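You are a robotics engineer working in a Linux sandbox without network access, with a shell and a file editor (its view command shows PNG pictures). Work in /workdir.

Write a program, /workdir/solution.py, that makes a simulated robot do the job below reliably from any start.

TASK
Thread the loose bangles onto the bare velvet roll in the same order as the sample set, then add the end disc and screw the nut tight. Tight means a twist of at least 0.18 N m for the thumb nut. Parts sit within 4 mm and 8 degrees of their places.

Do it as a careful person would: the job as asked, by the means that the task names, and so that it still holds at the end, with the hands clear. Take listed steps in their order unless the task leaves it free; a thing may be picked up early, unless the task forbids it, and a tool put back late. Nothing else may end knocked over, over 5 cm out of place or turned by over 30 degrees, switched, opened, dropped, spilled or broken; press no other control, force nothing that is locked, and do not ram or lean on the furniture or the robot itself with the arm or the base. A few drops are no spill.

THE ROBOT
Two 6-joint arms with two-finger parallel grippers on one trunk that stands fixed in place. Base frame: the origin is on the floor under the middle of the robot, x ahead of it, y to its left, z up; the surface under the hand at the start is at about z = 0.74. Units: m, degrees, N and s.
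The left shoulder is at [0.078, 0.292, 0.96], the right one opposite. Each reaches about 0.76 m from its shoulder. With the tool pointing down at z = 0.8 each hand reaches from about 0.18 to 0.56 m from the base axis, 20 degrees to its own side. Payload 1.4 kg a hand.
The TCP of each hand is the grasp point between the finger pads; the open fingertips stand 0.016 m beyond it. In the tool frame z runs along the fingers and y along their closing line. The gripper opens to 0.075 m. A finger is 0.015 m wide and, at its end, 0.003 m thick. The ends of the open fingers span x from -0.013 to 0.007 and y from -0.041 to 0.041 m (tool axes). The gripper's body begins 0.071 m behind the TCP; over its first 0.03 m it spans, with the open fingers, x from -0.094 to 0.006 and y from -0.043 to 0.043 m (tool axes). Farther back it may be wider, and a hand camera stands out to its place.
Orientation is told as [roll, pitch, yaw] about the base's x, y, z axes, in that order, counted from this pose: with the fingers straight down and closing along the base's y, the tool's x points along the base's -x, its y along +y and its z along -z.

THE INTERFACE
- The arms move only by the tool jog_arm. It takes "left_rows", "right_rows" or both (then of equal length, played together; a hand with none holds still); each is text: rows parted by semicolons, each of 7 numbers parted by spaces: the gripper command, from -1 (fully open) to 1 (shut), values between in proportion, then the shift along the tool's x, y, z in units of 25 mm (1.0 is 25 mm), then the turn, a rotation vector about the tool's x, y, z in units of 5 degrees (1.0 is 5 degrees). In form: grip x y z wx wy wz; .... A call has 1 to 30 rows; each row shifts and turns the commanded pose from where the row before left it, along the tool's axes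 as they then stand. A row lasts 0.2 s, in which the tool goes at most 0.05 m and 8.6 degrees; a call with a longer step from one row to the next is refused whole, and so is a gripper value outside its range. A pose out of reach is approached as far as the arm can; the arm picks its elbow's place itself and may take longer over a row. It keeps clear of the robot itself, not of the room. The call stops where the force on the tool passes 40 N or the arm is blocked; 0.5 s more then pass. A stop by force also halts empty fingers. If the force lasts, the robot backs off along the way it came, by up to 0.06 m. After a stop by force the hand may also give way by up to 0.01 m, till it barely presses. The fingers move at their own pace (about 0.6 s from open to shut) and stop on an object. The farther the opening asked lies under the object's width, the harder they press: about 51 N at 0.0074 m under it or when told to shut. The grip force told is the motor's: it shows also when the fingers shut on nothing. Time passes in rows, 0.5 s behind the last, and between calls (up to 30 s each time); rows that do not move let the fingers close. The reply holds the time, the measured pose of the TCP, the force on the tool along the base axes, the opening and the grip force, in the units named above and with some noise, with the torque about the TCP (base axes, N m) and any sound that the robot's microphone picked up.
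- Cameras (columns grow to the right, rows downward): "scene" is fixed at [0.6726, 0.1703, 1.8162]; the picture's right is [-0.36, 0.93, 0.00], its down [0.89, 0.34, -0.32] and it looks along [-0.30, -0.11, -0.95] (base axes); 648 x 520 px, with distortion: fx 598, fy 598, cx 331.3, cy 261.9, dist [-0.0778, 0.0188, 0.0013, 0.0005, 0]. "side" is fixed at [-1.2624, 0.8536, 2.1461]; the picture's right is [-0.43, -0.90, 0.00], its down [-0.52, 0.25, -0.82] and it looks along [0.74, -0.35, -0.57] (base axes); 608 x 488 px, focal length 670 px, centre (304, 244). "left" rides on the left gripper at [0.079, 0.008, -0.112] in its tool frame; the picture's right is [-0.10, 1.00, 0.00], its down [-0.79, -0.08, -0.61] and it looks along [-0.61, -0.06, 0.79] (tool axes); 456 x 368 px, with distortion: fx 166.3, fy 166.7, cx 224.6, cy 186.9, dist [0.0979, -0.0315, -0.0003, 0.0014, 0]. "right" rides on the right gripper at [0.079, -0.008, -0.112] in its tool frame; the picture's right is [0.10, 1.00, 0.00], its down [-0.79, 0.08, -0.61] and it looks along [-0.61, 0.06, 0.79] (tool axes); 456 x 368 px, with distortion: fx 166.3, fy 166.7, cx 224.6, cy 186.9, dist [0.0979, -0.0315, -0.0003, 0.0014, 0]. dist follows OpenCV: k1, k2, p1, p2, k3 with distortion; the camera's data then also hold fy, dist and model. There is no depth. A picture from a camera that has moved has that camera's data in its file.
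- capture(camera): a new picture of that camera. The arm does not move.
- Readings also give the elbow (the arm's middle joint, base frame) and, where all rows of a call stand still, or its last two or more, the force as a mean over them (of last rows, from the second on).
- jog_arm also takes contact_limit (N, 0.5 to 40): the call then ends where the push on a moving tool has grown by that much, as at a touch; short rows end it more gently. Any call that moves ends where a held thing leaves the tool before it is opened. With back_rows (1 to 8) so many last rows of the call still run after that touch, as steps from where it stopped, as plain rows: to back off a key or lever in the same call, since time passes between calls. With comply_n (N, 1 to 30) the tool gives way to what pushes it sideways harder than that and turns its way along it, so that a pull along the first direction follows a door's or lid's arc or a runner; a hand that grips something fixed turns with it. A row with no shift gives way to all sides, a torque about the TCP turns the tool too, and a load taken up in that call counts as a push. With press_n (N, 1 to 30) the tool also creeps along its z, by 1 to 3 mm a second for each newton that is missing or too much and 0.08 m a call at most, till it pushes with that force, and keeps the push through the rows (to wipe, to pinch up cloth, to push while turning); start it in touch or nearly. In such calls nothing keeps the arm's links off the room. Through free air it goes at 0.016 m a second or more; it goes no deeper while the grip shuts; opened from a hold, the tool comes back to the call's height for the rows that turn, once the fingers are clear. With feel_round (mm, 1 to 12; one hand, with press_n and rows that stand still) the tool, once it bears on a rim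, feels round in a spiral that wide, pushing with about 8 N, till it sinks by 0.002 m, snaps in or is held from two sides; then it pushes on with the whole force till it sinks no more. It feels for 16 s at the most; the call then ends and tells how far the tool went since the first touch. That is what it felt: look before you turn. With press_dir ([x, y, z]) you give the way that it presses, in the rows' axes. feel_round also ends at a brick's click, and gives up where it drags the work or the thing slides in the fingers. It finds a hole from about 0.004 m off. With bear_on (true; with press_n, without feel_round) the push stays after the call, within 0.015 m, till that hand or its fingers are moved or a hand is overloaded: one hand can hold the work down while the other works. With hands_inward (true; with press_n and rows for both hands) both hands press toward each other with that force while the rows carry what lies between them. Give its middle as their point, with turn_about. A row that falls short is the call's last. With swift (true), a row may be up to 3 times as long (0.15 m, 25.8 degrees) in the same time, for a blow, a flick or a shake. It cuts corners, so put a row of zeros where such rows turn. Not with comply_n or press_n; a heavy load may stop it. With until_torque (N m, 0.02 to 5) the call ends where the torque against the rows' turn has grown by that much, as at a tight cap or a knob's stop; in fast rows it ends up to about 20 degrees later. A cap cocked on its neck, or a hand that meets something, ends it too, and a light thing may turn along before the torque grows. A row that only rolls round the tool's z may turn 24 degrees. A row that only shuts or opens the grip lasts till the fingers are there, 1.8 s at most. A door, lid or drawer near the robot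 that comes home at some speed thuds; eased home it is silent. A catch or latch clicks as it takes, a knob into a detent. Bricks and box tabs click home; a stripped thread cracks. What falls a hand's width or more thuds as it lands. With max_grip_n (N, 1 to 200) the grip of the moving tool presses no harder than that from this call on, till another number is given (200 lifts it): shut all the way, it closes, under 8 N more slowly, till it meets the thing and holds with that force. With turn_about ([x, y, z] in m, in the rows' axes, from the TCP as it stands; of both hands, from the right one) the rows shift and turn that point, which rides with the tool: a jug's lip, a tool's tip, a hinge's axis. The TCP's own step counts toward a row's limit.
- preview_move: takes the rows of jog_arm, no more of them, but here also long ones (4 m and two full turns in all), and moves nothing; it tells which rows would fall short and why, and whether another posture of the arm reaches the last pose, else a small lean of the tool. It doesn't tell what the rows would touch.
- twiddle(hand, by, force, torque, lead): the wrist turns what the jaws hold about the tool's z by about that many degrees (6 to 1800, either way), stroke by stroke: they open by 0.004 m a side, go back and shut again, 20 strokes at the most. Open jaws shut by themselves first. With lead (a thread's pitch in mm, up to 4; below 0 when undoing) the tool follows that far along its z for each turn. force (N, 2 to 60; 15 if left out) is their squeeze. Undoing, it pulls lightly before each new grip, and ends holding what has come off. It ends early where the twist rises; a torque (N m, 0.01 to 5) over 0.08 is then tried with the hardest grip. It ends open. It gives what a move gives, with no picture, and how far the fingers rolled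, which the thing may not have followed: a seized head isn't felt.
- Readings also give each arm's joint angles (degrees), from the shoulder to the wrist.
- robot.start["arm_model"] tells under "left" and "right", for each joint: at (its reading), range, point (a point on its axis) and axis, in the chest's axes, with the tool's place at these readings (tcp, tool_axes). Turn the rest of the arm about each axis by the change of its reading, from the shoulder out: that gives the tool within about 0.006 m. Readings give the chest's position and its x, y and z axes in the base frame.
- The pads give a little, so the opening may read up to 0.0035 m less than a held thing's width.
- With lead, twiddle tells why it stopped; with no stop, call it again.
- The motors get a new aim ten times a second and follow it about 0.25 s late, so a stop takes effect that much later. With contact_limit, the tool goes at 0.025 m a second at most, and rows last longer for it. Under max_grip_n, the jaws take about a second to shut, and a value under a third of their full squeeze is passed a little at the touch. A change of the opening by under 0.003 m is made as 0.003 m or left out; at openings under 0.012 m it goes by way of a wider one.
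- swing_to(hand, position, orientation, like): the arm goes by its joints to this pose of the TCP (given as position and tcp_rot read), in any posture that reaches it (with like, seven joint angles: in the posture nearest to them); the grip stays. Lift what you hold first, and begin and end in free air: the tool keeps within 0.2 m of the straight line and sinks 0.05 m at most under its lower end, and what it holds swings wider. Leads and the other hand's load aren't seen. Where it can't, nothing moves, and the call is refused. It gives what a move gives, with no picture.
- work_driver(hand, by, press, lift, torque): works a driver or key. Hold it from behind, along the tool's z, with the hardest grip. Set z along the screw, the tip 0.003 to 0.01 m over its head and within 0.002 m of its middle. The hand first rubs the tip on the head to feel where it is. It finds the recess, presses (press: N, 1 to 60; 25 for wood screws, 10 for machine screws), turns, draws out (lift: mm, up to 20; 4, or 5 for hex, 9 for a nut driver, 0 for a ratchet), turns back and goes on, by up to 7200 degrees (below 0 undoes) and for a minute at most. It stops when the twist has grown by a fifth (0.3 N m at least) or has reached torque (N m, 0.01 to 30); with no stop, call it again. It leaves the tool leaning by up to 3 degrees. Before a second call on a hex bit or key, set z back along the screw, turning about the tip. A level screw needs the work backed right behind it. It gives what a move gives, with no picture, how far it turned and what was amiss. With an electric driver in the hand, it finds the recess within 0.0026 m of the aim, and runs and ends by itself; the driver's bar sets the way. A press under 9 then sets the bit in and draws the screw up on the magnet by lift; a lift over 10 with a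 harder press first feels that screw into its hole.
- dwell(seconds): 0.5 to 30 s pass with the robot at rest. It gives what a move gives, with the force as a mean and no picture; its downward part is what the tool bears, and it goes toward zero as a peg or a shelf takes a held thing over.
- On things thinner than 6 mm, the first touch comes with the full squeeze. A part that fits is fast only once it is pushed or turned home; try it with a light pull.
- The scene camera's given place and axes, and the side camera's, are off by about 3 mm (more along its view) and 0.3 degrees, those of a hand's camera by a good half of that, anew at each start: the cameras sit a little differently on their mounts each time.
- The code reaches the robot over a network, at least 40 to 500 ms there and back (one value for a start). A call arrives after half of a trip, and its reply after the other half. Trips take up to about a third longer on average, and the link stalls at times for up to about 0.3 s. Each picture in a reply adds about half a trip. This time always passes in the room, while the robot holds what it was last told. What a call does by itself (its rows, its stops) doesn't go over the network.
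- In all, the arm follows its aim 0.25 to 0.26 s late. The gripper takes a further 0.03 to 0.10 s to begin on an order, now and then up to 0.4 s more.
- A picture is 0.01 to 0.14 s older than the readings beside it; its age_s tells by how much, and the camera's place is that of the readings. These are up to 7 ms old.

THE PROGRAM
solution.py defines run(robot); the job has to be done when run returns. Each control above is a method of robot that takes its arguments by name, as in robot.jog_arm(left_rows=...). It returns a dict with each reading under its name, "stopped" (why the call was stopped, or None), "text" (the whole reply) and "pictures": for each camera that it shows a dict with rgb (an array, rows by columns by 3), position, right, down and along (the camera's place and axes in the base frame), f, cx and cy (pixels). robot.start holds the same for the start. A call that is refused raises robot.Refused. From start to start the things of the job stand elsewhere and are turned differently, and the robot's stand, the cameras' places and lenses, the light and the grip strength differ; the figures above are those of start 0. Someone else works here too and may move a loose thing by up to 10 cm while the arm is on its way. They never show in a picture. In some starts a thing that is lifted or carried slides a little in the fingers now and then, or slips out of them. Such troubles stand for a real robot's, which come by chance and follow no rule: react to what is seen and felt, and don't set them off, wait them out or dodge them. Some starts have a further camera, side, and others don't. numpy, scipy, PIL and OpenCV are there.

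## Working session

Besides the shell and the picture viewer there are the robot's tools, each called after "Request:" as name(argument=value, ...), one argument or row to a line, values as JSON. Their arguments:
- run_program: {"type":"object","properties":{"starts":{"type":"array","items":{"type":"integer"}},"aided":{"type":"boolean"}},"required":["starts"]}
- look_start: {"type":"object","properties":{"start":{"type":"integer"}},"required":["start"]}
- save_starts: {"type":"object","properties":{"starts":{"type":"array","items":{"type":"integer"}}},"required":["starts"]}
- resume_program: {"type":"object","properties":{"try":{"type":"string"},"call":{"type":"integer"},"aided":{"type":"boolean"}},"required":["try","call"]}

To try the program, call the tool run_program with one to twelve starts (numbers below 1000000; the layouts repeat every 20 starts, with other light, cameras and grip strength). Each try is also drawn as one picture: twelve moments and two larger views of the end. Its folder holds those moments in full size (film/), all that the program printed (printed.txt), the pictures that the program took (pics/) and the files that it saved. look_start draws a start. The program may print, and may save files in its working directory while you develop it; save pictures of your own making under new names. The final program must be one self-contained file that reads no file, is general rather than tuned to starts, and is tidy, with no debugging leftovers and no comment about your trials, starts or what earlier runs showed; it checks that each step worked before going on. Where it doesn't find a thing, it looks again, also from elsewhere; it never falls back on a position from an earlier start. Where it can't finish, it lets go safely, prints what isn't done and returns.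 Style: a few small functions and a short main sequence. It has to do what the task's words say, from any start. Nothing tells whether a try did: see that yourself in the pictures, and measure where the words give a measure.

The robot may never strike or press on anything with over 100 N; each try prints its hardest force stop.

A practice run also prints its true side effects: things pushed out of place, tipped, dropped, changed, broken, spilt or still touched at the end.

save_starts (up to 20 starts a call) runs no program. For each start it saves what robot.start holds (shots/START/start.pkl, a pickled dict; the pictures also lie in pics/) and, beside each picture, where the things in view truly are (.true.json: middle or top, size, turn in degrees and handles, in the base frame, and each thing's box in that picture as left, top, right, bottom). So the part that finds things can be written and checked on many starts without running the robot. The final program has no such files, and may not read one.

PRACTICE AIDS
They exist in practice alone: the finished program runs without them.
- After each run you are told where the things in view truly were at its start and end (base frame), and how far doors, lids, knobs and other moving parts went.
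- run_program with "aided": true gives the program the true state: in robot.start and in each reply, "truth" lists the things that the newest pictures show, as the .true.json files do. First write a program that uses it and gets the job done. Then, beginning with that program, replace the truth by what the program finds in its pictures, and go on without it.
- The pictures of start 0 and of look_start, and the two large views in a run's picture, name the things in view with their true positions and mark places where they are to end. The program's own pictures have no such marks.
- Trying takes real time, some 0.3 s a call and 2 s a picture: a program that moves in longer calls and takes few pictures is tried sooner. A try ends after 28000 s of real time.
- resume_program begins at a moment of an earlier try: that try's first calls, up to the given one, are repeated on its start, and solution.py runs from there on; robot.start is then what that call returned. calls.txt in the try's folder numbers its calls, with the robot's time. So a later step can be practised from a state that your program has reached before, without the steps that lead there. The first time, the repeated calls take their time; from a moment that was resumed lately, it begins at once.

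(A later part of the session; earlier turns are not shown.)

```bash
cd /workdir; cat src/50_arm.py
```

```text
# ---------------------------------------------------------------- arms

OPEN = 0.075
TRAVEL = 1.0  # height at which the hands pass over everything
RUN_UP = np.array([1.5, -2.5, -2.5, 3.0, 0, 0])  # degrees; more than the joints' friction holds back


Held = namedtuple("Held", "kind centre lean")  # a part's middle in the tool's frame, and the lean at which it is level


class Setback(Exception):
    """A step did not work, and may be tried again."""


class Arm:
    """One arm. Joint angles are as the motors read them; places and axes are true ones."""

    def __init__(self, robot, side, world):
        self.robot, self.side, self.world = robot, side, world
        self.out = 1 if side == "left" else -1
        self.slot = np.arange(len(DOUBT)) + len(DOUBT) * (side == "right")
        self.chain = Chain(robot.start["arm_model"][side], np.array(robot.start["chest position"]))
        self.read(robot.start)
        (p, R), (eye, axes) = self.chain.pose(self.q), camera_pose(robot.start["pictures"][side])
        self.mount = R.T @ (eye - p), R.T @ axes
        self.aim, self.gap = self.q, OPEN
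        self.lag, self.settled = np.array([0.001, -0.0015, -0.006]), 0  # outward, sideways and up
        self.held = None
        self.other, self.parked = None, False

    def read(self, reply):
        self.reply = {key[len(self.side) + 1:]: value for key, value in reply.items() if key.startswith(self.side)}
        roll, pitch, yaw = self.reply["tcp_rot"]
        self.q = self.chain.angles(np.array(self.reply["position"]), tool_axes(yaw, -pitch, roll))

    def offsets(self, q, errors):
        reach = (apart(self.chain.pose(q)[0], self.chain.shoulder) - 0.35) / 0.15
        return errors[..., :6] + errors[..., 6:8] @ np.eye(6)[1:3] * reach[..., None]

    def true(self, q, errors=None):
        errors = self.world.state[self.slot] if errors is None else errors
        p, R = self.chain.pose(q + self.offsets(q, errors))
        return p + errors[..., 8:11], R

    def camera(self, q, errors=None):
        errors = self.world.state[self.slot] if errors is None else errors
        p, R = self.true(q, errors)
        return p + apply(R, self.mount[0] + errors[..., 11:14]), R @ self.mount[1] @ turn(errors[..., 14:17])

    def angles(self, p, R):
        errors = self.world.state[self.slot]
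        q = self.chain.angles(p - errors[8:11], R)
        return q - self.offsets(np.nan_to_num(q) - errors[:6], errors)

    def picture(self):
        return dict(self.robot.capture(camera=self.side)["pictures"][self.side], gap=self.reply["finger_gap"])

    def look(self):
        return View(self.picture(), self)

    def send(self, aims, **options):
        """Run through joint aims, in rows short enough for jog_arm; returns why it stopped, if it did."""
        aims = np.vstack([self.aim, aims]).clip(self.chain.low + 0.2, self.chain.high - 0.2)
        if np.isnan(aims).any():
            raise Setback("a pose is out of reach")
        counts = (abs(np.diff(aims, axis=0)) @ [1.5, 1.3, 1.2, 1, 1, 1] / 8.2).astype(int) + 1
        aims = np.vstack([self.aim] + [np.linspace(a, b, n + 1)[1:] for a, b, n in zip(aims, aims[1:], counts)])
        p, R = self.chain.pose(aims[:31])
        back = R[:-1].transpose(0, 2, 1)
        rows = np.column_stack([np.full(len(back), 1 - 2 * self.gap / OPEN), apply(back, np.diff(p, axis=0)) / 0.025,
                                Rotation.from_matrix(back @ R[1:]).as_rotvec(degrees=True) / 5])
        text = ";".join(" ".join(f"{value:.5f}" for value in row) for row in rows)
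        reply = self.robot.jog_arm(**{self.side + "_rows": text}, **options)
        self.read(reply)
        stopped, done = reply["stopped"], len(rows)
        self.aim = self.q if stopped else aims[done]
        if stopped and "left the tool" in stopped:  # a light grip is also told as lost; the next picture settles it
            stopped, done = None, np.linalg.norm(aims[:done] - self.q, axis=1).argmin()
        return stopped or (self.send(aims[done + 1:], **options) if done + 1 < len(aims) else None)

    def follow(self, aims):
        stopped = self.send(aims)
        if stopped:
            raise Setback(f"the {self.side} arm stopped: {stopped}")

    def settle(self, p, R, within=1.0):
        """Come down onto a pose with a run-up in each joint, so that friction leaves about the same lag as last time."""
        facing = turn(UP, heading(p - self.chain.shoulder))
        for _ in range(6):
            self.follow(self.angles(p + facing @ self.lag, R) + np.array([1, 1, 0.6, 0.3, 0.1, 0, 0])[:, None] * RUN_UP)
            here, axes = self.true(self.q)
            miss = p + R @ GRIP - here - axes @ GRIP
            self.settled += 1
            self.lag = (self.lag + miss @ facing * max(0.3, 0.8 / self.settled ** 0.5)).clip(-0.02, 0.02)
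            dbg('settle', self, miss)
            if np.linalg.norm(miss * [1, 1, 0.15]) < within:
                break

    def sink(self, depth):
        """Go on straight down from a settled pose; returns how far the hand went."""
        p, R = self.true(self.q)
        self.follow(self.aim - self.angles(p, R) + self.angles(p - np.linspace(0, depth, 7)[1:, None] * UP, R))
        return p[2] - self.true(self.q)[0][2]

    def slide(self, by):
        """Shift the hand along a straight line."""
        p, R = self.true(self.q)
        self.follow(self.angles(p + np.linspace(0, 1, 5)[1:, None] * by, R))

    def grip(self, *gaps):
        """The fingers overshoot a long step, so a gentle grip is made in several."""
        for self.gap in gaps:
            self.send([self.aim] * 2)

    def column(self, p, R):
        """Joint angles from a pose straight up to the height of travel, leaning outward as far as the reach needs."""
        rise = np.maximum(TRAVEL - p[..., 2], 0)[..., None, None] * np.linspace(0, 1, 7)[:, None]
        tips = turn(np.cross(unit((p - self.chain.shoulder) * [1, 1, 0]), UP)[..., None, :], np.arange(0, 60, 2.5))
        q = self.angles(p[..., None, None, :] + rise[..., None] * UP, (tips @ R[..., None, :, :])[..., None, :, :, :])
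        least = np.argmax(self.chain.margin(q) > 2, axis=-1)
        return np.take_along_axis(q, least[..., None, None], axis=-2)[..., 0, :]

    def visit(self, p, R, alone=True):
        """Up, across and down to a pose; as a rule once the other arm is out of the way."""
        if alone and not self.other.parked:
            self.other.park()
        self.parked, self.settled = False, 0
        here, axes = self.true(self.q)
        near = np.linalg.norm(p - here) < 0.02 and Rotation.from_matrix(axes.T @ R).magnitude() < 0.3
        self.follow([self.angles(p, R)] if near else np.vstack([self.column(here, axes), self.column(p, R)[::-1]]))

    def park(self):
        rest = self.column(np.array([0.2, 0.52 * self.out, TRAVEL + 0.01]), tool_axes(30 * self.out, 0))
        self.follow(np.vstack([self.column(*self.true(self.q)), rest[-1]]))
        self.parked = True


# ---------------------------------------------------------------- planning

GRIP = np.array([0.001, 0, 0.012])  # the point of the tool that goes onto a part's axis
TIP = np.array([0.007, 0, 0.016])  # the fingers' lowest corner
FINGER = [(-0.009, 0.0395, 0.012, 0.004), (0.003, 0.0395, 0.012, 0.004), (-0.02, 0.044, -0.01, 0.009), (0, 0.044, -0.01, 0.008),
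          (-0.04, 0.046, -0.03, 0.01), (-0.005, 0.046, -0.035, 0.012), (-0.075, 0.05, -0.06, 0.016),
          (-0.04, 0.05, -0.06, 0.016), (-0.005, 0.05, -0.06, 0.016), (-0.07, 0.02, -0.098, 0.028), (-0.02, 0.02, -0.098, 0.028)]
HAND = np.array([(x, side * y, z, r) for x, y, z, r in FINGER for side in (1, -1)]
                + [(0.04, 0, -0.12, 0.025), (0.085, 0, -0.12, 0.026), (-0.044, 0, -0.166, 0.045)])  # balls that fill the hand
HOVER = 0.04
STEP = 12  # degrees of the nut's turn between two readings of the twist
YAWS, LEANS = np.arange(-100.0, 101, 10), np.arange(4.0, 33, 4)


def hand_balls(arm, q):
    """Centres and radii of balls that fill the hand and the wrist at joint angles `q`."""
    q = np.nan_to_num(q)
    p, R = arm.true(q)
    motor = p + apply(R, arm.chain.wrist + apply(turn(UP, -q[..., 5]), -0.055 * X))
    centres = [p[..., None, :] + HAND[:, :3] @ np.swapaxes(R, -1, -2), motor[..., None, :]]
    return np.concatenate(centres, axis=-2), np.append(HAND[:, 3], 0.04)


def clearance(arm, q, skip=None):
    """Room round the hand at joint angles `q`: to the robot's platform and the stands, and to the loose parts."""
    balls, radii = hand_balls(arm, q)

    def beside(place, radius, top):
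        return np.maximum(apart(balls, place) - radius, balls[..., 2] - top)

    fixed = [np.linalg.norm((np.abs(balls) - [0.16, 0.44, 0.852]).clip(0), axis=-1)]
    for thing in arm.world.stands.values():
        fixed.append(beside(thing.place, 0.056, BOARD + BASE_TOP) + 0.008)
        if thing is not skip:
            fixed.append(beside(thing.place, 0.031, BOARD + 0.193))
    if "sample" in arm.world.stands:
        fixed += [beside(arm.world.stands["sample"].place + [-0.062, y, 0], 0.012, BOARD + 0.045) + 0.008 for y in (-0.025, 0, 0.025)]
    loose = [beside(thing.place, SHAPES[thing.kind].corner[:, 0].max(), thing.place[2] + 0.015)
             for thing in arm.world.things if thing is not skip]
    return [(np.min(gaps + [balls[..., 0] * 0 + 1], axis=0) - radii).min(-1) for gaps in (fixed, loose)]


def merit(arm, p, R, skip=None, rise=HOVER):
    """How good these poses are, to be reached from straight above; far below zero where they will not do."""
    q = np.concatenate([arm.angles(p, R)[..., None, :], arm.column(p + rise * UP, R)], axis=-2)
    margin = np.minimum(arm.chain.margin(q[..., 0, :]), arm.chain.margin(arm.angles(p + rise * UP, R)))
    fixed, loose = (gaps.min(-1) for gaps in clearance(arm, q, skip))
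    value = np.minimum(margin, 12) / 12 + np.minimum(fixed, 0.025) * 100 + np.minimum(loose, 0.008) * 200 - abs(q[..., 0, 5]) / 150
    return value - 100 * ((margin < 2.5) | (arm.chain.margin(q).min(-1) < 1) | (fixed < 0.002))


def holding(kind, centre, axis, R):
    """Where the tool stands when it holds a part, with the fingertips just off the ground."""
    slope = abs(R[..., 2, 1]) * 0.01
    up = dict(ruby=0.004, nut=0.002).get(kind, -0.0005) + slope - HEIGHT[kind] / 2 - apply(R, TIP - GRIP) @ axis
    return centre - apply(R, GRIP) + up[..., None] * axis


def grasps(arm, kind, centre, axis=UP, skip=None, rise=HOVER):
    """For each lean, the best orientation in which to hold a part at this place, and its merit."""
    R = frame(axis) @ tool_axes(heading(centre - arm.chain.shoulder) + YAWS, LEANS[:, None])
    value = merit(arm, holding(kind, centre, axis, R), R, skip, rise) - 2 * abs(R[..., 2, 1])
    return R[np.arange(len(R)), value.argmax(1)], value.max(1)


def plan_pick(arms, kind, centre, axis=UP, skip=None):
    """Merit, arm and orientation for taking a part; if at all possible such that this hand can put it on the roll."""
    options = []
    for arm in arms:
        roll = arm.world.stands["roll"]
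        R, here = grasps(arm, kind, centre, axis, skip)
        there = grasps(arm, kind, roll.place + (STUD_TOP - 0.04 * (kind in BANGLES)) * UP, UP, roll, 0.05)[1]
        value = here + np.maximum(there, -20) - abs(LEANS - 16) / 20
        options.append((value.max(), arm, R[value.argmax()]))
    return max(options, key=lambda option: option[0])


def plan_carry(arm, centre, skip=None, rise=HOVER):
    """Merit and yaw for holding the part in the hand level at this place."""
    yaws = heading(centre - arm.chain.shoulder) + YAWS
    R = tool_axes(yaws, arm.held.lean)
    value = merit(arm, centre - apply(R, arm.held.centre), R, skip, rise)
    return value.max(), yaws[value.argmax()]


def plan_watch(arm, p, R):
    """Merit and pose for the other hand, to see the top of the roll across this hand's line of sight."""
    other, top = arm.other, arm.world.stands["roll"].place + ROLL_TOP * UP
    axes = tool_axes(heading(top - other.chain.shoulder) + YAWS, 28.0)
    backs = np.arange(0.12, 0.26, 0.02)[:, None]
    places = top + 0.07 * UP - backs[..., None] * unit(axes[..., 2] * [1, 1, 0])
    axes = np.broadcast_to(axes, (*places.shape, 3))
    mine, radii = hand_balls(arm, arm.angles(p + np.array([0, 0.03, 0.06])[:, None] * UP, R))
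    theirs = hand_balls(other, other.angles(places, axes))[0][..., None, None, :]
    gap = (np.linalg.norm(theirs - mine, axis=-1) - radii - radii[:, None, None]).min((-1, -2, -3))
    across = abs(unit(axes[..., 2] * [1, 1, 0]) @ R[:, 1])
    value = merit(other, places, axes, rise=0) + 6 * across - 15 * backs - 100 * ((gap < 0.035) | (across < 0.6))
    best = np.unravel_index(value.argmax(), value.shape)
    return value[best], places[best], axes[best]


def plan_poke(arms, roll, caught):
    """Arm and pose with one open finger over the high side of a bangle that hangs on the roll."""
    high, options = unit((roll.axis - caught.axis) * [1, 1, 0]), []
    for arm in arms:
        R = tool_axes(heading(roll.centre - arm.chain.shoulder) + YAWS, LEANS[:, None]).reshape(-1, 3, 3)
        toward = R[:, :, 1] @ high
        tip = roll.centre + (caught.centre - roll.centre) @ roll.axis * roll.axis + 0.018 * UP
        p = tip - apply(R, TIP - 0.004 * X) - (np.sign(toward) * (OPEN / 2 - 0.027))[:, None] * R[:, :, 1]
        value = merit(arm, p, R, arm.world.stands["roll"], 0.02) + 10 * abs(toward) - abs(R[:, 2, 0]) * 3
        options.append((value.max(), arm, p[value.argmax()], R[value.argmax()]))
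    return max(options, key=lambda option: option[0])


def plan_strokes(arms, nut):
    """Arm and orientations, in clockwise steps, of a wide stroke round the nut."""
    options = []
    for arm in arms:
        for lean in LEANS:
            R = tool_axes(heading(nut - arm.chain.shoulder) + np.arange(96, -97, -STEP), lean)
            value = merit(arm, holding("nut", nut, UP, R), R, arm.world.stands["roll"], 0.01)
            options += [(count + value[first:first + count].min() - lean / 8, arm, R[first:first + count])
                        for count in range(4, 11) for first in range(len(R) - count + 1)]
    return max(options, key=lambda option: option[0])
```

```bash
cd /workdir; cat src/60_job.py
```

```text
# ---------------------------------------------------------------- finding things

TOUR = [(0.27, 0.42, 10), (0.45, 0.42, 75), (0.40, 0.42, -40), (0.47, 0.25, -80),
        (0.36, 0.24, 35), (0.27, 0.20, -10), (0.44, 0.08, -95), (0.27, 0.04, -15)]


def tour(arms, shift):
    """Pictures from all over the table; `shift` gives other points of view."""
    shots = []
    for arm in sorted(arms, key=lambda arm: arm.parked):
        for x, y, yaw in TOUR:
            place = np.array([x + 0.02 * shift, arm.out * (y + 0.05 * shift), TRAVEL])
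            arm.visit(place, tool_axes(arm.out * (yaw + 12 * shift), 0))
            shots.append((arm, arm.picture()))
    return shots


def calibrate(world, shots):
    """Learn the arms' errors from the coloured bangles, which show plainly even in a wrongly placed picture."""
    for arm, picture in shots:
        view = View(picture, arm)
        sights = [sight for sight in loose_parts(view, ["green"]) if sight.kind in HUES and sight.quality > 0.68]
        world.take_in(arm, view, world.match(sights, 0.1))
    world.things.clear()


def map_stands(world, shots):
    for kind in {"roll", "sample"} - set(world.stands):
        seen = []
        for arm, picture in shots:
            view = View(picture, arm)
            view.screens = []
            sights = [recognise_stand(view, kind, guess) for guess in stand_guesses(view)]
            seen += [(sight, arm, view) for sight in sights if sight.quality > 0.45]
        if seen:
            support = [sum(b.quality - 0.4 for b, _, _ in seen if apart(a.centre, b.centre) < 0.015) + a.quality for a, _, _ in seen]
            sight, arm, view = seen[np.argmax(support)]
            world.stands[kind] = Thing(world, sight)
            world.take_in(arm, view, {world.stands[kind]: sight})


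def map_parts(world, shots):
    world.things.clear()
    for arm, picture in shots:
        view = View(picture, arm)
        world.take_in(arm, view, world.match(loose_parts(view), 0.05))


def survey(arms):
    """Learn the arms' errors, and put the stands and the loose parts on the map."""
    world = arms[0].world
    for shift in (0, 1, -1):
        shots = tour(arms, shift)
        calibrate(world, shots)
        map_stands(world, shots)
        if len(world.stands) == 2:
            return map_parts(world, shots)
    raise Setback("the roll or the sample set is not in sight")


def side_views(arms, thing):
    """Poses from which a stand shows from the side, the best first."""
    options = []
    for arm in arms:
        R = tool_axes(heading(thing.place - arm.chain.shoulder) + YAWS, 32.0)
        p = thing.place + 0.14 * UP - 0.085 * unit(R[..., 2] * [1, 1, 0])
        options += [(value, arm, *pose) for value, *pose in zip(merit(arm, p, R), p, R) if value > -50]
    return [option[1:] for option in sorted(options, key=lambda option: -option[0])]


def find_stand(view, kind):
    """A stand as it shows in this picture; if it has been moved, the map is put right."""
    world = view.world
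    thing = world.stands[kind]
    view.screens = [screen for screen in view.screens if apart(screen[1], thing.place) > 0 or screen[1][2] > BOARD + 0.05]
    sight = recognise_stand(view, kind, thing.place, world.stack, sway=1)
    if sight.quality < 0.5:
        others = [recognise_stand(view, kind, guess, world.stack) for guess in stand_guesses(view) if apart(guess, thing.place) < 0.12]
        sight = max([sight] + others, key=lambda sight: sight.quality)
    if sight.quality < 0.4:
        raise Setback(f"the {kind} does not show")
    if apart(sight.centre, thing.place) > 0.005:
        thing.put(sight.centre)
    return sight


def side_looks(arms, kind, watcher=None):
    """A stand as it shows from one side after another; a hand that is watching it looks first."""
    poses = side_views(arms, arms[0].world.stands[kind])
    for arm, *pose in [(watcher,)] * bool(watcher) + [poses[i] for i in (0, 4, 8, 2, 6, 1) if i < len(poses)]:
        if pose:
            arm.visit(*pose)
        view = arm.look()
        with contextlib.suppress(Setback):
            yield view, find_stand(view, kind)


def read_sample(arms):
    """The order of the sample set, once two readings agree."""
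    seen = []
    for view, sample in side_looks(arms, "sample"):
        order = read_stack(view, sample.centre, sample.axis)
        dbg('read', view, sample, order)
        if order and order in seen:
            return order
        seen.append(order)
    raise Setback("the sample set cannot be read")


# ---------------------------------------------------------------- taking and carrying parts

SQUEEZE = dict(disc=(0.063, 0.054), nut=(0.034, 0.023))


def inspect(arm, thing, R):
    """Hover over a part and look at it and its neighbours; what is not there is taken off the map."""
    world = arm.world
    arm.visit(holding(thing.kind, thing.place, thing.axis, R) + HOVER * UP, R)
    view = arm.look()
    pairs = world.match(loose_parts(view, known=[recognise_tilted(view, thing.kind, thing.place)]), 0.05)
    for other, sight in pairs.items():
        if apart(other.place, sight.centre) > 0.01:
            other.put(sight.centre)
    thing.loosen(0.003)
    world.take_in(arm, view, pairs)
    thing.checked = thing in pairs
    dbg('inspect', view, pairs.get(thing), thing)
    if not thing.checked:
        world.things.remove(thing)
    return thing.checked and pairs[thing].kind == thing.kind


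def candidates(world, kind):
    """Parts taken to be of this kind; else those of which the map has more than the set needs."""
    surplus = Counter(thing.kind for thing in world.things) + Counter(world.stack) - Counter(world.parts)
    return ([thing for thing in world.things if thing.kind == kind]
            or [thing for thing in world.things if surplus[thing.kind] and not thing.checked])


def find_part(arms, kind):
    """A part of this kind, seen from close by; where none is found, the table is searched from other places."""
    world = arms[0].world
    for shift in (1, -1, 0, None):
        for _ in range(8):
            plans = [(*plan_pick(arms, thing.kind, thing.place, thing.axis, thing), thing) for thing in candidates(world, kind)]
            plans = [plan for plan in plans if plan[0] > -50]
            if not plans:
                break
            _, arm, R, thing = max(plans, key=lambda plan: plan[0] + 10 * min(plan[3].votes[kind], 0.3))
            if inspect(arm, thing, R) and thing.kind == kind:
                return thing
        if shift is not None:
            map_parts(world, tour(arms, shift))
    raise Setback(f"no {kind} part is found within reach")


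def pick(arms, thing):
    """Take a part from outside with a light grip, and lift it; returns the arm that holds it."""
    world, kind = thing.world, thing.kind
    value, arm, R = plan_pick(arms, kind, thing.place, thing.axis, thing)
    if value < -50:
        raise Setback(f"the {kind} part is out of reach")
    tilt = frame(thing.axis).T @ R
    arm.visit(holding(kind, thing.place, thing.axis, R) + HOVER * UP, R)
    for rise in (0.022, 0.006, 0):
        R = frame(thing.axis) @ tilt
        arm.settle(holding(kind, thing.place, thing.axis, R) + rise * thing.axis, R)
        view = arm.look()
        sight = Sight(kind, *fit(view, SHAPES[kind], thing.place, thing.axis, slack=0.005, sway=1 if kind == "nut" else 5))
        dbg('track', view, sight, thing)
        if sight.quality < 0.4 or apart(sight.centre, thing.place) > 0.008:
            raise Setback(f"the {kind} part is not where it was")
        thing.loosen(0.001)
        world.take_in(arm, view, {thing: sight})
    dbg('grip', arm, thing)
    p, R = view.tool
    arm.held = Held(kind, R.T @ (thing.place - p) * [1, 0, 1], np.degrees(np.arcsin(-R[:, 0] @ thing.axis)))
    arm.grip(*SQUEEZE.get(kind, (0.0655, 0.0618, 0.0582)))
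    world.things.remove(thing)
    world.vacated.append(thing.place)
    arm.slide(HOVER * UP)
    see_held(arm, arm.look())
    return arm


def held_part(arm, shift=0.0, tip=0.0):
    """Shape, middle and axis of the part in the hand; a bangle gives in the grip."""
    (p, R), (kind, centre, lean) = arm.true(arm.q), arm.held
    shape = SHAPES[kind].squeezed(R[:, 1], min(1, arm.reply["finger_gap"] / 0.062) if kind in BANGLES else 1)
    return shape, p + R @ (centre + shift), R @ tool_axes(0, lean + tip)[2]


def see_held(arm, view):
    """Measure how the part sits in the fingers; returns its middle."""
    (p, R), kind = arm.true(arm.q), arm.held.kind
    fits = [fit(view, *held_part(arm), slack=0.003, sway=0.5 if kind == "nut" else 3)]
    if fits[0][2] < 0.5:
        fits += [fit(view, *held_part(arm, shift, tip), slack=0.005) for shift in (0.004 * X, -0.004 * X, 0.004 * UP) for tip in (-15, 0, 15)]
    middle, axis, quality = max(fits, key=lambda found: found[2])
    dbg('held', view, Sight(kind, middle, axis, quality), arm)
    if quality < 0.35:
        raise Setback(f"the {kind} part is not in the fingers")
    arm.held = Held(kind, R.T @ (middle - p), np.degrees(np.arcsin(-R[:, 0] @ axis)))
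    return middle


def let_go(arm):
    arm.grip(OPEN)
    arm.held = None
    arm.slide(0.03 * UP)


def free_spots(world):
    """Clear places on the board, between the roll and the parts that lie on it; nearest to the robot's middle first."""
    roll = world.stands["roll"].place
    ends = [thing.place for thing in world.things + [world.stands["sample"]]] + world.vacated
    spots = np.array([roll + (end - roll) * share for end in ends for share in np.linspace(0.3, 1, 8)])
    room = np.min([apart(spots, thing.place) - (0.08 if thing.kind in HEIGHT else 0.12)
                   for thing in world.things + list(world.stands.values())], axis=0)
    spots = spots[room > 0] * [1, 1, 0] + BOARD * UP
    return spots[np.argsort(apart(spots, np.array([0.33, 0, 0])))]


def set_down(arm):
    """Lay the part in the hand on a clear place from which it can go onto the roll."""
    world, kind = arm.world, arm.held.kind
    for spot in free_spots(world) + HEIGHT[kind] / 2 * UP:
        value, yaw = plan_carry(arm, spot)
        if value > -50 and plan_pick([arm, arm.other], kind, spot)[0] > -5:
            R = tool_axes(yaw, arm.held.lean)
            p = spot - R @ arm.held.centre
            arm.visit(p + HOVER * UP, R)
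            see_held(arm, arm.look())
            for rise in (0.015, 0.004, 0):
                arm.settle(p + rise * UP, R)
            world.things.append(Thing(world, Sight(kind, spot, UP, 0)))
            world.things[-1].votes[kind] = 1
            return let_go(arm)
    raise Setback(f"there is no clear place for the {kind} part")


# ---------------------------------------------------------------- putting parts on the roll

def roll_top(view, last):
    """The roll itself, without the loosely seated parts on it; where its top is hidden, it keeps its last lean."""
    world = view.world
    last, sway = (last, 0.2) if last else (find_stand(view, "roll"), 1)
    view.screens = [screen for screen in view.screens if screen[1][2] > BOARD + 0.05 or apart(screen[1], last.centre) > 0.05]
    if world.stack:
        high = sum(HEIGHT[kind] for kind in world.stack) + 0.011 * ("disc" in world.stack)
        view.screens.append((tube(8, 33, high * 1000), last.centre + (BASE_TOP + high / 2) * last.axis, last.axis))
    return Sight("roll", *fit(view, stand(), last.centre, last.axis, slack=0.003, sway=sway, plain=False))


def offsets(arm):
    """Again and again: where the part in the hand is from the top of the roll, and whether both hands see it.

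    A camera is sure only across its line of sight, so the two hands' cameras are taken together.
    """
    own = other = None
    while True:
        view, across = arm.look(), arm.other.look()
        middle = see_held(arm, view)
        view.screens.append(held_part(arm))
        own = roll_top(view, own)
        (p, R), screens = arm.true(arm.q), across.screens
        tips = [p + R @ [-0.003, side * (view.gap / 2 + 0.003), 0.016] for side in (1, -1)]
        across.screens = screens + [held_part(arm)] + [(FINGER_SHAPE, tip, -R[:, 2]) for tip in tips]
        other = roll_top(across, other)
        tops = [roll.centre + ROLL_TOP * roll.axis for roll in (own, other)]
        across.screens = screens + [(FINGER_SHAPE, tip + tops[1] - tops[0], -R[:, 2]) for tip in tips]
        shape, _, axis = held_part(arm)
        beside, _, quality = fit(across, shape, middle + tops[1] - tops[0], axis, slack=0.004, sway=2)
        weights = []
        for eye, top in zip((view.eye, across.eye), tops):
            ray = unit(top - eye)
            level = unit(np.cross(ray, UP))
            weights.append(np.outer(level, level) + 0.03 * (np.eye(3) - 0.9 * np.outer(ray, ray)))
        sure = min(own.quality, other.quality, quality) > 0.3
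        miss = middle - tops[0]
        if sure:
            miss = np.linalg.solve(sum(weights), weights[0] @ miss + weights[1] @ (beside - tops[1]))
        dbg('lower', view, own, miss, middle - tops[0], across, other, beside, quality, arm)
        if own.quality < 0.3:
            raise Setback(f"the roll does not show under the {arm.held.kind} part")
        yield miss, sure


def centre_over(arm, yaw, height, within):
    """Bring the part in the hand onto the roll's axis, at this height over its top, with the other hand watching."""
    R = tool_axes(yaw, arm.held.lean)
    p = arm.world.stands["roll"].place + (ROLL_TOP + height) * UP - R @ arm.held.centre
    value, *pose = plan_watch(arm, p, R)
    dbg('watch', value, yaw, heading(pose[1][:, 2]), apart(pose[0], p))
    if value < -50:
        raise Setback("the other hand cannot watch the roll")
    arm.visit(p + HOVER * UP, R)
    arm.other.visit(*pose, alone=False)
    for step, (miss, sure) in zip(range(10), offsets(arm)):
        if (sure or step > 4) and np.hypot(*(miss - SHIFT)[:2]) < within * (1 + step / 10) and abs(miss[2] - height) < 0.003:
            return
        (here, axes), R = arm.true(arm.q), tool_axes(yaw, arm.held.lean)
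        goal = here + (axes - R) @ arm.held.centre - miss + height * UP + SHIFT
        if step:
            arm.settle(goal, R, 0.0005)
        else:
            arm.settle(goal + 0.008 * UP, R, 0.002)
    raise Setback(f"the {arm.held.kind} part cannot be centred over the roll")


def fetch(arms, kind, height):
    """Get a part into a hand that can bring it to this height on the roll; returns that arm and its yaw there."""
    roll = arms[0].world.stands["roll"]
    for _ in range(3):
        arm = pick(arms, find_part(arms, kind))
        value, yaw = plan_carry(arm, roll.place + height * UP, roll, 0.06)
        if value > -50:
            return arm, yaw
        set_down(arm)
    raise Setback(f"no hand can bring the {kind} part to the roll")


def put_bangle(arms, kind):
    """Hold a bangle over the roll's bevel and let it slide down; returns the hand that watches."""
    height = HEIGHT[kind] / 2 - 0.0035
    arm, yaw = fetch(arms, kind, ROLL_TOP + height)
    centre_over(arm, yaw, height, 0.0006)
    let_go(arm)
    return arm.other


def poke(arms, roll, caught):
    """Push the high side of a caught bangle down with a fingertip."""
    value, arm, p, R = plan_poke(arms, roll, caught)
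    dbg('poke', value, arm.side, heading(R[:, 1]), heading(-caught.axis))
    if value < -50:
        raise Setback(f"the {caught.kind} bangle is caught out of reach")
    arm.visit(p + HOVER * UP, R)
    arm.settle(p + 0.01 * UP, R)
    own = find_stand(arm.look(), "roll")
    arm.settle(p + (own.centre + 0.15 * own.axis - roll.centre - 0.15 * roll.axis) * [1, 1, 0], R, 0.0008)
    dbg('sunk', arm.sink(0.022))
    arm.slide(0.05 * UP)


def bangle_is_on(arms, kind, watcher):
    """Has the bangle come down onto the stack? If it hangs on the roll, it is helped down."""
    below, misses = sum(HEIGHT[part] for part in arms[0].world.stack), 0
    for view, roll in side_looks(arms, "roll", watcher):
        order = read_stack(view, roll.centre, roll.axis)
        caught = caught_bangle(view, roll, kind, BASE_TOP + below + HEIGHT[kind] / 2)
        dbg('check', view, roll, order, caught, kind)
        if caught:
            poke(arms, roll, caught)
        elif sum(HEIGHT[part] for part in order) > below + HEIGHT[kind] - 0.005:
            return True
        elif (misses := misses + 1) == 2:
            break
    return False


def put_disc(arms, kind):
    """Lower the disc over the stud onto the roll; returns the hand that watches."""
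    arm, yaw = fetch(arms, kind, ROLL_TOP + HEIGHT[kind] / 2)
    for _ in range(3):
        centre_over(arm, yaw, STUD_TOP - ROLL_TOP + HEIGHT[kind] / 2 + 0.004, 0.0006)
        sunk = arm.sink(0.024)
        dbg('sunk', sunk)
        if sunk > 0.014:
            let_go(arm)
            return arm.other
    raise Setback("the disc does not go over the stud")


def put_nut(arms, kind):
    """Set the nut on the stud and give it its first turn; returns the hand that watches."""
    arm, yaw = fetch(arms, kind, STUD_TOP + HEIGHT[kind] / 2)
    centre_over(arm, yaw, STUD_TOP - ROLL_TOP + HEIGHT[kind] / 2 + 0.003, 0.0005)
    arm.other.park()
    dbg('sunk', arm.sink(0.012))
    (p, R), pivot = arm.true(arm.aim), held_part(arm)[1]
    turns = turn(UP, -np.arange(6, 91, 6))
    aims = arm.angles(pivot + apply(turns, p - pivot), turns @ R)
    aims = aims[np.cumprod(arm.chain.margin(aims) > 1) > 0]
    dbg('first', len(aims) * 6)
    arm.follow(aims)
    dbg('nut', arm)
    arm.slide(0 * UP)
    let_go(arm)
    dbg('nut', arm)


def cap_is_on(arms, kind, watcher):
    """Does the disc or the nut sit level on the roll's axis?"""
    height = ROLL_TOP + 0.0055 if kind == "disc" else STUD_TOP + 0.008
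    for _, (view, roll) in zip(range(3), side_looks(arms, "roll", watcher)):
        view.screens = []
        seat = roll.centre + height * roll.axis
        sight = Sight(kind, *fit(view, SHAPES[kind], seat, roll.axis, slack=0.003, sway=2))
        dbg('cap', view, roll, sight, seat)
        if sight.quality > 0.45 and np.linalg.norm(sight.centre - seat) < 0.005:
            return True
    return False


def free_hands(arms):
    """After a setback: lay down what a hand still holds, and open it."""
    for arm in arms:
        if arm.held:
            with contextlib.suppress(Setback):
                set_down(arm)
        arm.grip(OPEN)
        arm.held = None


def add(arms, kind):
    """Put one part on the roll, and see that it is there."""
    put, is_on = dict(disc=(put_disc, cap_is_on), nut=(put_nut, cap_is_on)).get(kind, (put_bangle, bangle_is_on))
    for _ in range(6):
        try:
            watcher = put(arms, kind)
        except Setback as reason:
            print(f"{reason}; trying again")
            watcher = free_hands(arms)
        if is_on(arms, kind, watcher):
            arms[0].world.stack += (kind,)
            return
    raise Setback(f"the {kind} part does not get onto the roll")


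# ---------------------------------------------------------------- screwing the nut tight

def tighten(arms):
    """Turn the nut stroke by stroke, pressing the roll onto the board, till the twist has risen well above its free run."""
    world = arms[0].world
    nut = world.stands["roll"].place + (STUD_TOP + 0.004) * UP
    value, arm, axes = plan_strokes(arms, nut)
    dbg('strokes', value, arm.side, len(axes), np.degrees(np.arcsin(-axes[0, 2, 0])))
    if value < -50:
        raise Setback("the nut is out of reach")
    press = 0.11 * apart(nut, arm.chain.shoulder) ** 2 * UP
    lags, free = np.zeros((len(axes), 3)), []
    arm.grip(0.05)
    arm.visit(holding("nut", nut, UP, axes[0]) + HOVER * UP, axes[0])
    for stroke in range(int(12 * 360 / STEP / (len(axes) - 1))):
        view = arm.look()
        roll = find_stand(view, "roll")
        nut += (roll.centre + (STUD_TOP + 0.004) * roll.axis - nut) * (0.5 if stroke else 1)
        dbg('stroke', view, roll, nut)
        places = holding("nut", nut, UP, axes)
        arm.settle(places[0], axes[0], 0.0015)
        lift = (arm.true(arm.aim)[0][2] - places[0, 2]) * UP
        arm.grip(0.034, 0.023)
        twists = []
        for i, (p, R) in enumerate(zip(places, axes)):
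            arm.follow([arm.angles(p + lags[i] + lift - press, R)])
            here, tool = arm.true(arm.q)
            miss = (p + R @ GRIP - here - tool @ GRIP) * [1, 1, 0]
            lags[i] = (lags[i] + 0.4 * miss).clip(-0.008, 0.008)
            twists.append(arm.reply["torque"][2])
            rise = twists[-1] - np.median([run[i] for run in free[-5:]]) if len(free) > 2 else 0
            dbg('twist', arm, i, miss, rise)
            if rise > 0.24:
                break
        dbg('nut', arm)
        arm.follow([arm.angles(p + lags[i] + 0.002 * UP, R)])
        arm.grip(0.05)
        if rise > 0.24:
            return let_go(arm)
        free.append(twists)
        arm.follow(arm.angles(places + 0.004 * UP, axes)[::-1])
    raise Setback("the nut does not come tight")


# ---------------------------------------------------------------- the job

def start_up(arms):
    """Lift both hands away from whatever stands before them, and park them."""
    for arm in arms:
        if arm.true(arm.q)[0][2] < TRAVEL - 0.01:
            arm.slide([-0.025, 0, 0.03])
        arm.park()


def run(robot):
    world = World()
    arms = [Arm(robot, side, world) for side in ("left", "right")]
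    arms[0].other, arms[1].other = arms[::-1]
    try:
        start_up(arms)
        survey(arms)
        world.parts = read_sample(arms) + ("disc", "nut")
        for kind in world.parts:
            dbg('=====', kind)
            add(arms, kind)
        tighten(arms)
        print("The set is threaded and the nut is tight.")
    except (Setback, robot.Refused) as reason:
        print(f"Not finished: {reason}. On the roll: {', '.join(world.stack) or 'nothing'}; the nut is not tight.")
        free_hands(arms)
    for arm in arms:
        arm.park()
```

```bash
cd /workdir; cat dev/dbg.py dev/modes.py dev/rec.py dev/off.py dev/sh.py dev/q.sh dev/build.sh
```

```text
# ======== DEV ONLY: debugging hook ========
_EXTRA=[]; _G={}
def _mm(v): return '(%s)'%' '.join('%+.1f'%x for x in np.asarray(v)*1000)
def _true(name,near):
    T=[t for e in _LOG[-2:][::-1] for t in (e['truth'] or []) if name in t['name']]
    return min(T,key=lambda t:round(np.linalg.norm(np.array(t['centre'])-near)/.2)) if name=='bare' and T else min(T,key=lambda t:np.linalg.norm(np.array(t['centre'])-near)) if T else None
def _tr(name,near):
    t=_true(name,near); return '' if t is None else 'T%s tilt %d'%(_mm(near-t['centre']),t['tilt'])
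def _note(v):
    e=v.entry; e.setdefault('state',v.state); e['stack']=v.world.stack; e['stands']={k:t.place for k,t in v.world.stands.items()}; return e['note']
_look=Arm.look
def _look2(self):
    v=_look(self); v.entry=_LOG[-1]; v.state=self.world.state[:34].copy(); _note(v); return v
Arm.look=_look2
def _item(N,shape,c,ax): N.setdefault('items',[]).append((shape.corner*1000,shape.squeeze,c,ax))
def dbg(what,*a):
    if a and isinstance(a[0],View): v=a[0]; N=_note(v)
    if what=='read': N['read']=tuple(a[1]); _item(N,stand(*(v.world.stack if a[1].kind=='roll' else FULL)),*a[1][1:3]); print('read',a[1].kind,'q%.2f'%a[1].quality,' '.join(a[2]))
    elif what in('inspect','track'):
        s,t=a[1:]; N[what]=s and tuple(s)
        if s: _item(N,SHAPES[s.kind],s.centre,s.axis)
        print(what,v.entry['side'],t.kind,t.place.round(3),'tilt %.0f'%angle(t.axis,UP),*(['none'] if s is None else [s.kind,'q%.2f'%s.quality,'d',_mm(s.centre-t.place),'tilt %.0f'%angle(s.axis,UP)]),_tr(t.kind,t.place),_G.pop('miss',''))
    elif what=='grip':
        arm,t=a; p,R=arm.true(arm.q); print('grip miss',_mm(p-holding(t.kind,t.place,t.axis,R)))
    elif what=='settle': arm,miss=a; _G['n']=_G.get('n',0)*('miss' in _G)+1; _G['miss']='m%d'%_G['n']+_mm(turn(UP,-arm.q[0]).dot(-miss))
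    elif what=='held':
        s,arm=a[1:]; p,R=v.tool; N['held']=tuple(s); _item(N,held_part(arm)[0],s.centre,s.axis)
        N['msg']='q%.2f in%s L%.1f/%.0f g%.1f'%(s.quality,_mm(R.T@(s.centre-p)),np.degrees(np.arcsin(-R[:,0]@s.axis)),np.degrees(np.arcsin(R[:,1]@s.axis)),v.gap*1000)
        if apart(s.centre,v.world.stands['roll'].place)>.03 or s.quality<.35: print('held',s.kind,N['msg'],_tr(s.kind,s.centre))
    elif what=='lower':
        own,miss,m1,v2,other,beside,q,arm=a[1:]; N2=_note(v2); _item(N,stand(),*own[1:3]); _item(N2,stand(),*other[1:3]); sh,_,ax=held_part(arm); _item(N2,sh,beside,ax)
        y=unit(v.tool[1][:,1]*[1,1,0]); F=np.array([np.cross(y,UP),y,UP]); k=arm.held.kind; t=_true(k,beside); r=_true('bare',own.centre); extra=''; N['miss']=miss
        if t and r: N['true']=np.array(t['centre'])-r['centre']+(.09-ROLL_TOP)*UP; extra='TRUE%s %d/%d'%(_mm(F@N['true']),t['tilt'],r['tilt'])
        print('  low',_mm(F@miss),extra,'own%+.1f'%((F@m1)[0]*1000),'q%.2f/%.2f/%.2f'%(own.quality,other.quality,q),N['msg'],_G.pop('miss',''))
    elif what=='check':
        roll,order,c,k=a[1:]; _item(N,stand(*v.world.stack),*roll[1:3]); t=_true(k,roll.centre+.09*UP)
        if c: _item(N,SHAPES[k],c.centre,c.axis)
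        T=[t for t in v.entry['truth'] or [] if 'bangle' in t['name'] and k in t['name'] and apart(np.array(t['centre']),roll.centre)<.03]
        print('check q%.2f'%roll.quality,' '.join(order),'|',c and 'CAUGHT z%.0f tilt %.0f q%.2f'%((c.centre-roll.centre)[2]*1000,angle(c.axis,UP),c.quality),[(t['centre'][2],t['tilt']) for t in T])
    elif what=='cap':
        roll,s,seat=a[1:]; _item(N,stand(*v.world.stack),*roll[1:3]); _item(N,SHAPES[s.kind],s.centre,s.axis); t=_true(s.kind,seat); print('cap',s.kind,'q%.2f'%s.quality,_mm(s.centre-seat),t and (t['centre'],t['tilt']))
    elif what=='stroke':
        roll,nut=a[1:]; _item(N,stand(*v.world.stack),*roll[1:3]); t=_true('nut',nut); r=_true('bare',nut); _G['s']='stroke q%.2f'%roll.quality+(' T%s nut z%.3f %4.0f roll %s %4.0f/%d'%(_mm(nut-t['centre']),t['centre'][2],t['yaw'],r['centre'][:2],r['yaw'],r['tilt']) if t and r else ''); _G['tw']=[]
    elif what=='twist': arm,i,miss,rise=a; _G['tw'].append((arm.reply['torque'][2],np.linalg.norm(miss)*1000,arm.reply['force'][2],rise))
    elif what=='nut':
        if 's' in _G: W=np.array(_G['tw']); print(_G.pop('s'),'tw',' '.join('%3.0f'%x for x in W[:,0]*100),'| miss %.1f fz %.0f rise %.2f'%(W[:,1].max(),W[:,2].mean(),W[:,3].max()))
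        else: a[0].other.picture(); t=_true('nut',UP); r=_true('bare',UP); print('nut',t and (t['centre'],t['yaw'],t['tilt']),r and r['centre'],a[0].reply['force'])
    elif what!='pic': print(what,*(np.round(x,3) if isinstance(x,(float,np.ndarray)) else x for x in a))

# ======== DEV ONLY: test modes by start number ========
import os as _os
_START=int(_os.getcwd().split('start')[-1]) if 'start' in _os.getcwd() else 0
SHIFT=np.zeros(3)
if _START//100==3: read_sample=lambda arms:()
if _START//100==4:
    read_sample=lambda arms:('pearl','ruby','blue','green','gold','teal')
    _add=add; _rng=np.random.default_rng(_START)
    def add(arms,kind):
        global SHIFT
        if kind in('disc','nut'): raise Setback('test over')
        SHIFT=turn(UP,_rng.uniform(0,360))@X*(.0018 if (len(arms[0].world.stack)+_START)%2 else 0); print('shift',_mm(SHIFT)); _add(arms,kind)


# ======== DEV ONLY: recording wrapper ========
import pickle as _pickle, builtins as _b, traceback as _tb, time as _time
np.set_printoptions(precision=4,suppress=True,linewidth=220)
_OUT=open('out.txt','w'); _LOG=[]; _N=[0,0.]
def print(*a,**k): _b.print('[%d|%d|%.0f]'%(_N[0],len(_LOG),_N[1]),*a,file=_OUT,flush=True)
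class _Rec:
    def __init__(s,robot): s._r=robot; s.start=robot.start; s.Refused=robot.Refused; s.last=dict(robot.start); s.truth=robot.start.get('truth')
    def __getattr__(s,name):
        f=getattr(s._r,name)
        def call(**k):
            r=f(**k); _N[0]+=1
            if r.get('truth') is not None: s.truth=r['truth']
            if name=='capture':
                _LOG.append(dict(call=_N[0],side=k['camera'],pic=r['pictures'][k['camera']],truth=r.get('truth'),read={a:b for a,b in s.last.items() if a.startswith(('left','right'))},note={}))
            else: s.last=r; _N[1]=r.get('time_s',0)
            if r.get('stopped'): print('STOPPED',r['stopped'])
            for l in r.get('text','').split('\n'):
                if l.startswith('heard'): print(l)
            return r
        return call
_run=run
def run(robot):
    rec=_Rec(robot); t0=_time.process_time(); w0=_time.time()
    try: _run(rec)
    except Exception: print(_tb.format_exc())
    finally:
        print('cpu %.0f wall %.0f'%(_time.process_time()-t0,_time.time()-w0)); _pickle.dump(dict(log=_LOG,start=robot.start,extra=globals().get('_EXTRA')),open('log.pkl','wb'))
import pickle,sys,glob,time
for f in ('10_geometry','20_shapes','30_vision','40_world'): exec(open(f'/workdir/src/{f}.py').read())
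sys.path.insert(0,'/workdir/dev')
from v1 import mont
np.set_printoptions(precision=4,suppress=True,linewidth=220)
exec(open('/workdir/src/50_arm.py').read())
class _R:
    def __init__(s,start): s.start=start
class OArm(Arm):
    def __init__(s,start,side,world): super().__init__(_R(start),side,world)
    def view(s,pic,gap=.075):
        v=View(dict(pic,gap=gap),s); return v
def setup(run):
    D=load(run); W=World(); A={h:OArm(D['start'],h,W) for h in('left','right')}
    if isinstance(D['extra'],dict) and 'state' in D['extra']: W.state=D['extra']['state'][:34].copy()
    return D,W,A
def vw(D,W,A,i):
    e=D['log'][i]
    if 'state' in e: W.state[:34]=e['state']
    return A[e['side']].view(e['pic'],e['read'][e['side']+'_finger_gap'])
def load(run): return pickle.load(open(f'/workdir/runs/{run}/log.pkl','rb'))
def kind_of(name):
    for k in list(HEIGHT)+['sample','roll']:
        if k in name: return k
def truths(T):
    return [(kind_of(t['name']),np.array([*t['centre'][:2],np.mean(t['foot_top_z']) if kind_of(t['name']) in HEIGHT else t['foot_top_z'][0]]),t['tilt']) for t in T if kind_of(t['name'])]
def draw(v,items,k=2,box=None):
    im=cv2.resize((v.rgb-12).astype(np.uint8),None,fx=k,fy=k,interpolation=cv2.INTER_CUBIC)
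    for shape,c,ax,txt in items:
        P,T,W,sh=edges(v,shape,c,ax)
        if len(P):
            for (x,y),w in zip((v.pixel(c+P)+.5)*k-.5,W): cv2.circle(im,(int(x*16),int(y*16)),10 if k<5 else 24,(255,0,0) if w>.5 else (0,255,255),-1,cv2.LINE_AA,4)
        x,y=np.int32((v.pixel(c)+.5)*k).clip(-999,9999); cv2.putText(im,txt,(int(x)+8,int(y)),0,.5,(255,255,0),1,cv2.LINE_AA)
    return im if box is None else im[int(box[2]*k):int(box[3]*k),int(box[0]*k):int(box[1]*k)]
def hue0(c): return c[0]-c[1],c[2]-c[1]
"""sh.py RUN idxlist [half=60] [k=3] [-n]: crops with the fits noted at run time (half>150: whole picture)"""
from off import *
run=sys.argv[1]; D,W,A=setup(run); idx=eval(sys.argv[2]); args=[a for a in sys.argv[3:] if a[0]!='-']; s=int(args[0]) if args else 60; k=float(args[1]) if len(args)>1 else 3; ims=[]
for i in idx:
    e=D['log'][i]; v=vw(D,W,A,i); items=[]
    for corner,sq,c,ax in e['note'].get('items',[]):
        sh=Shape(*corner); sh.squeeze=sq; items.append((sh,c,ax,''))
    cx,cy=228,165
    if items: _,c,ax,_=max(items,key=lambda t:t[1][2]); cx,cy=v.pixel(c+(.12*ax if c[2]<.76 and len(items[0][0].corner)>7 else 0)).clip(s,[456-s,368-s]).astype(int)
    box=None if s>150 else (cx-s,cx+s,cy-s,cy+s)
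    im=draw(v,items if '-n' not in sys.argv else [],k,box).copy(); cv2.putText(im,str(i),(4,16),0,.6,(255,255,0),2); ims.append(im)
mont(ims,max(1,1700//ims[0].shape[1]),'view/a.png')
#!/bin/bash
# q.sh RUNPREFIX [maxlines]: short view of logs
for r in /workdir/runs/$1*; do echo "## $(basename $r)"; grep -v -e ' low ' -e ' track ' -e 'grip miss' -e ' watch ' -e 'left the tool' -e ' inspect ' -e ' held ' -e '=====' -e heard -e '^  File' -e '^    ' -e '^$' $r/out.txt | cut -c1-190 | head -${2:-60}; done
#!/bin/bash
# usage: build.sh file...   (dev build with recorder)
cd /workdir; cat "$@" dev/rec.py > solution.py; python3 -m py_compile solution.py
```

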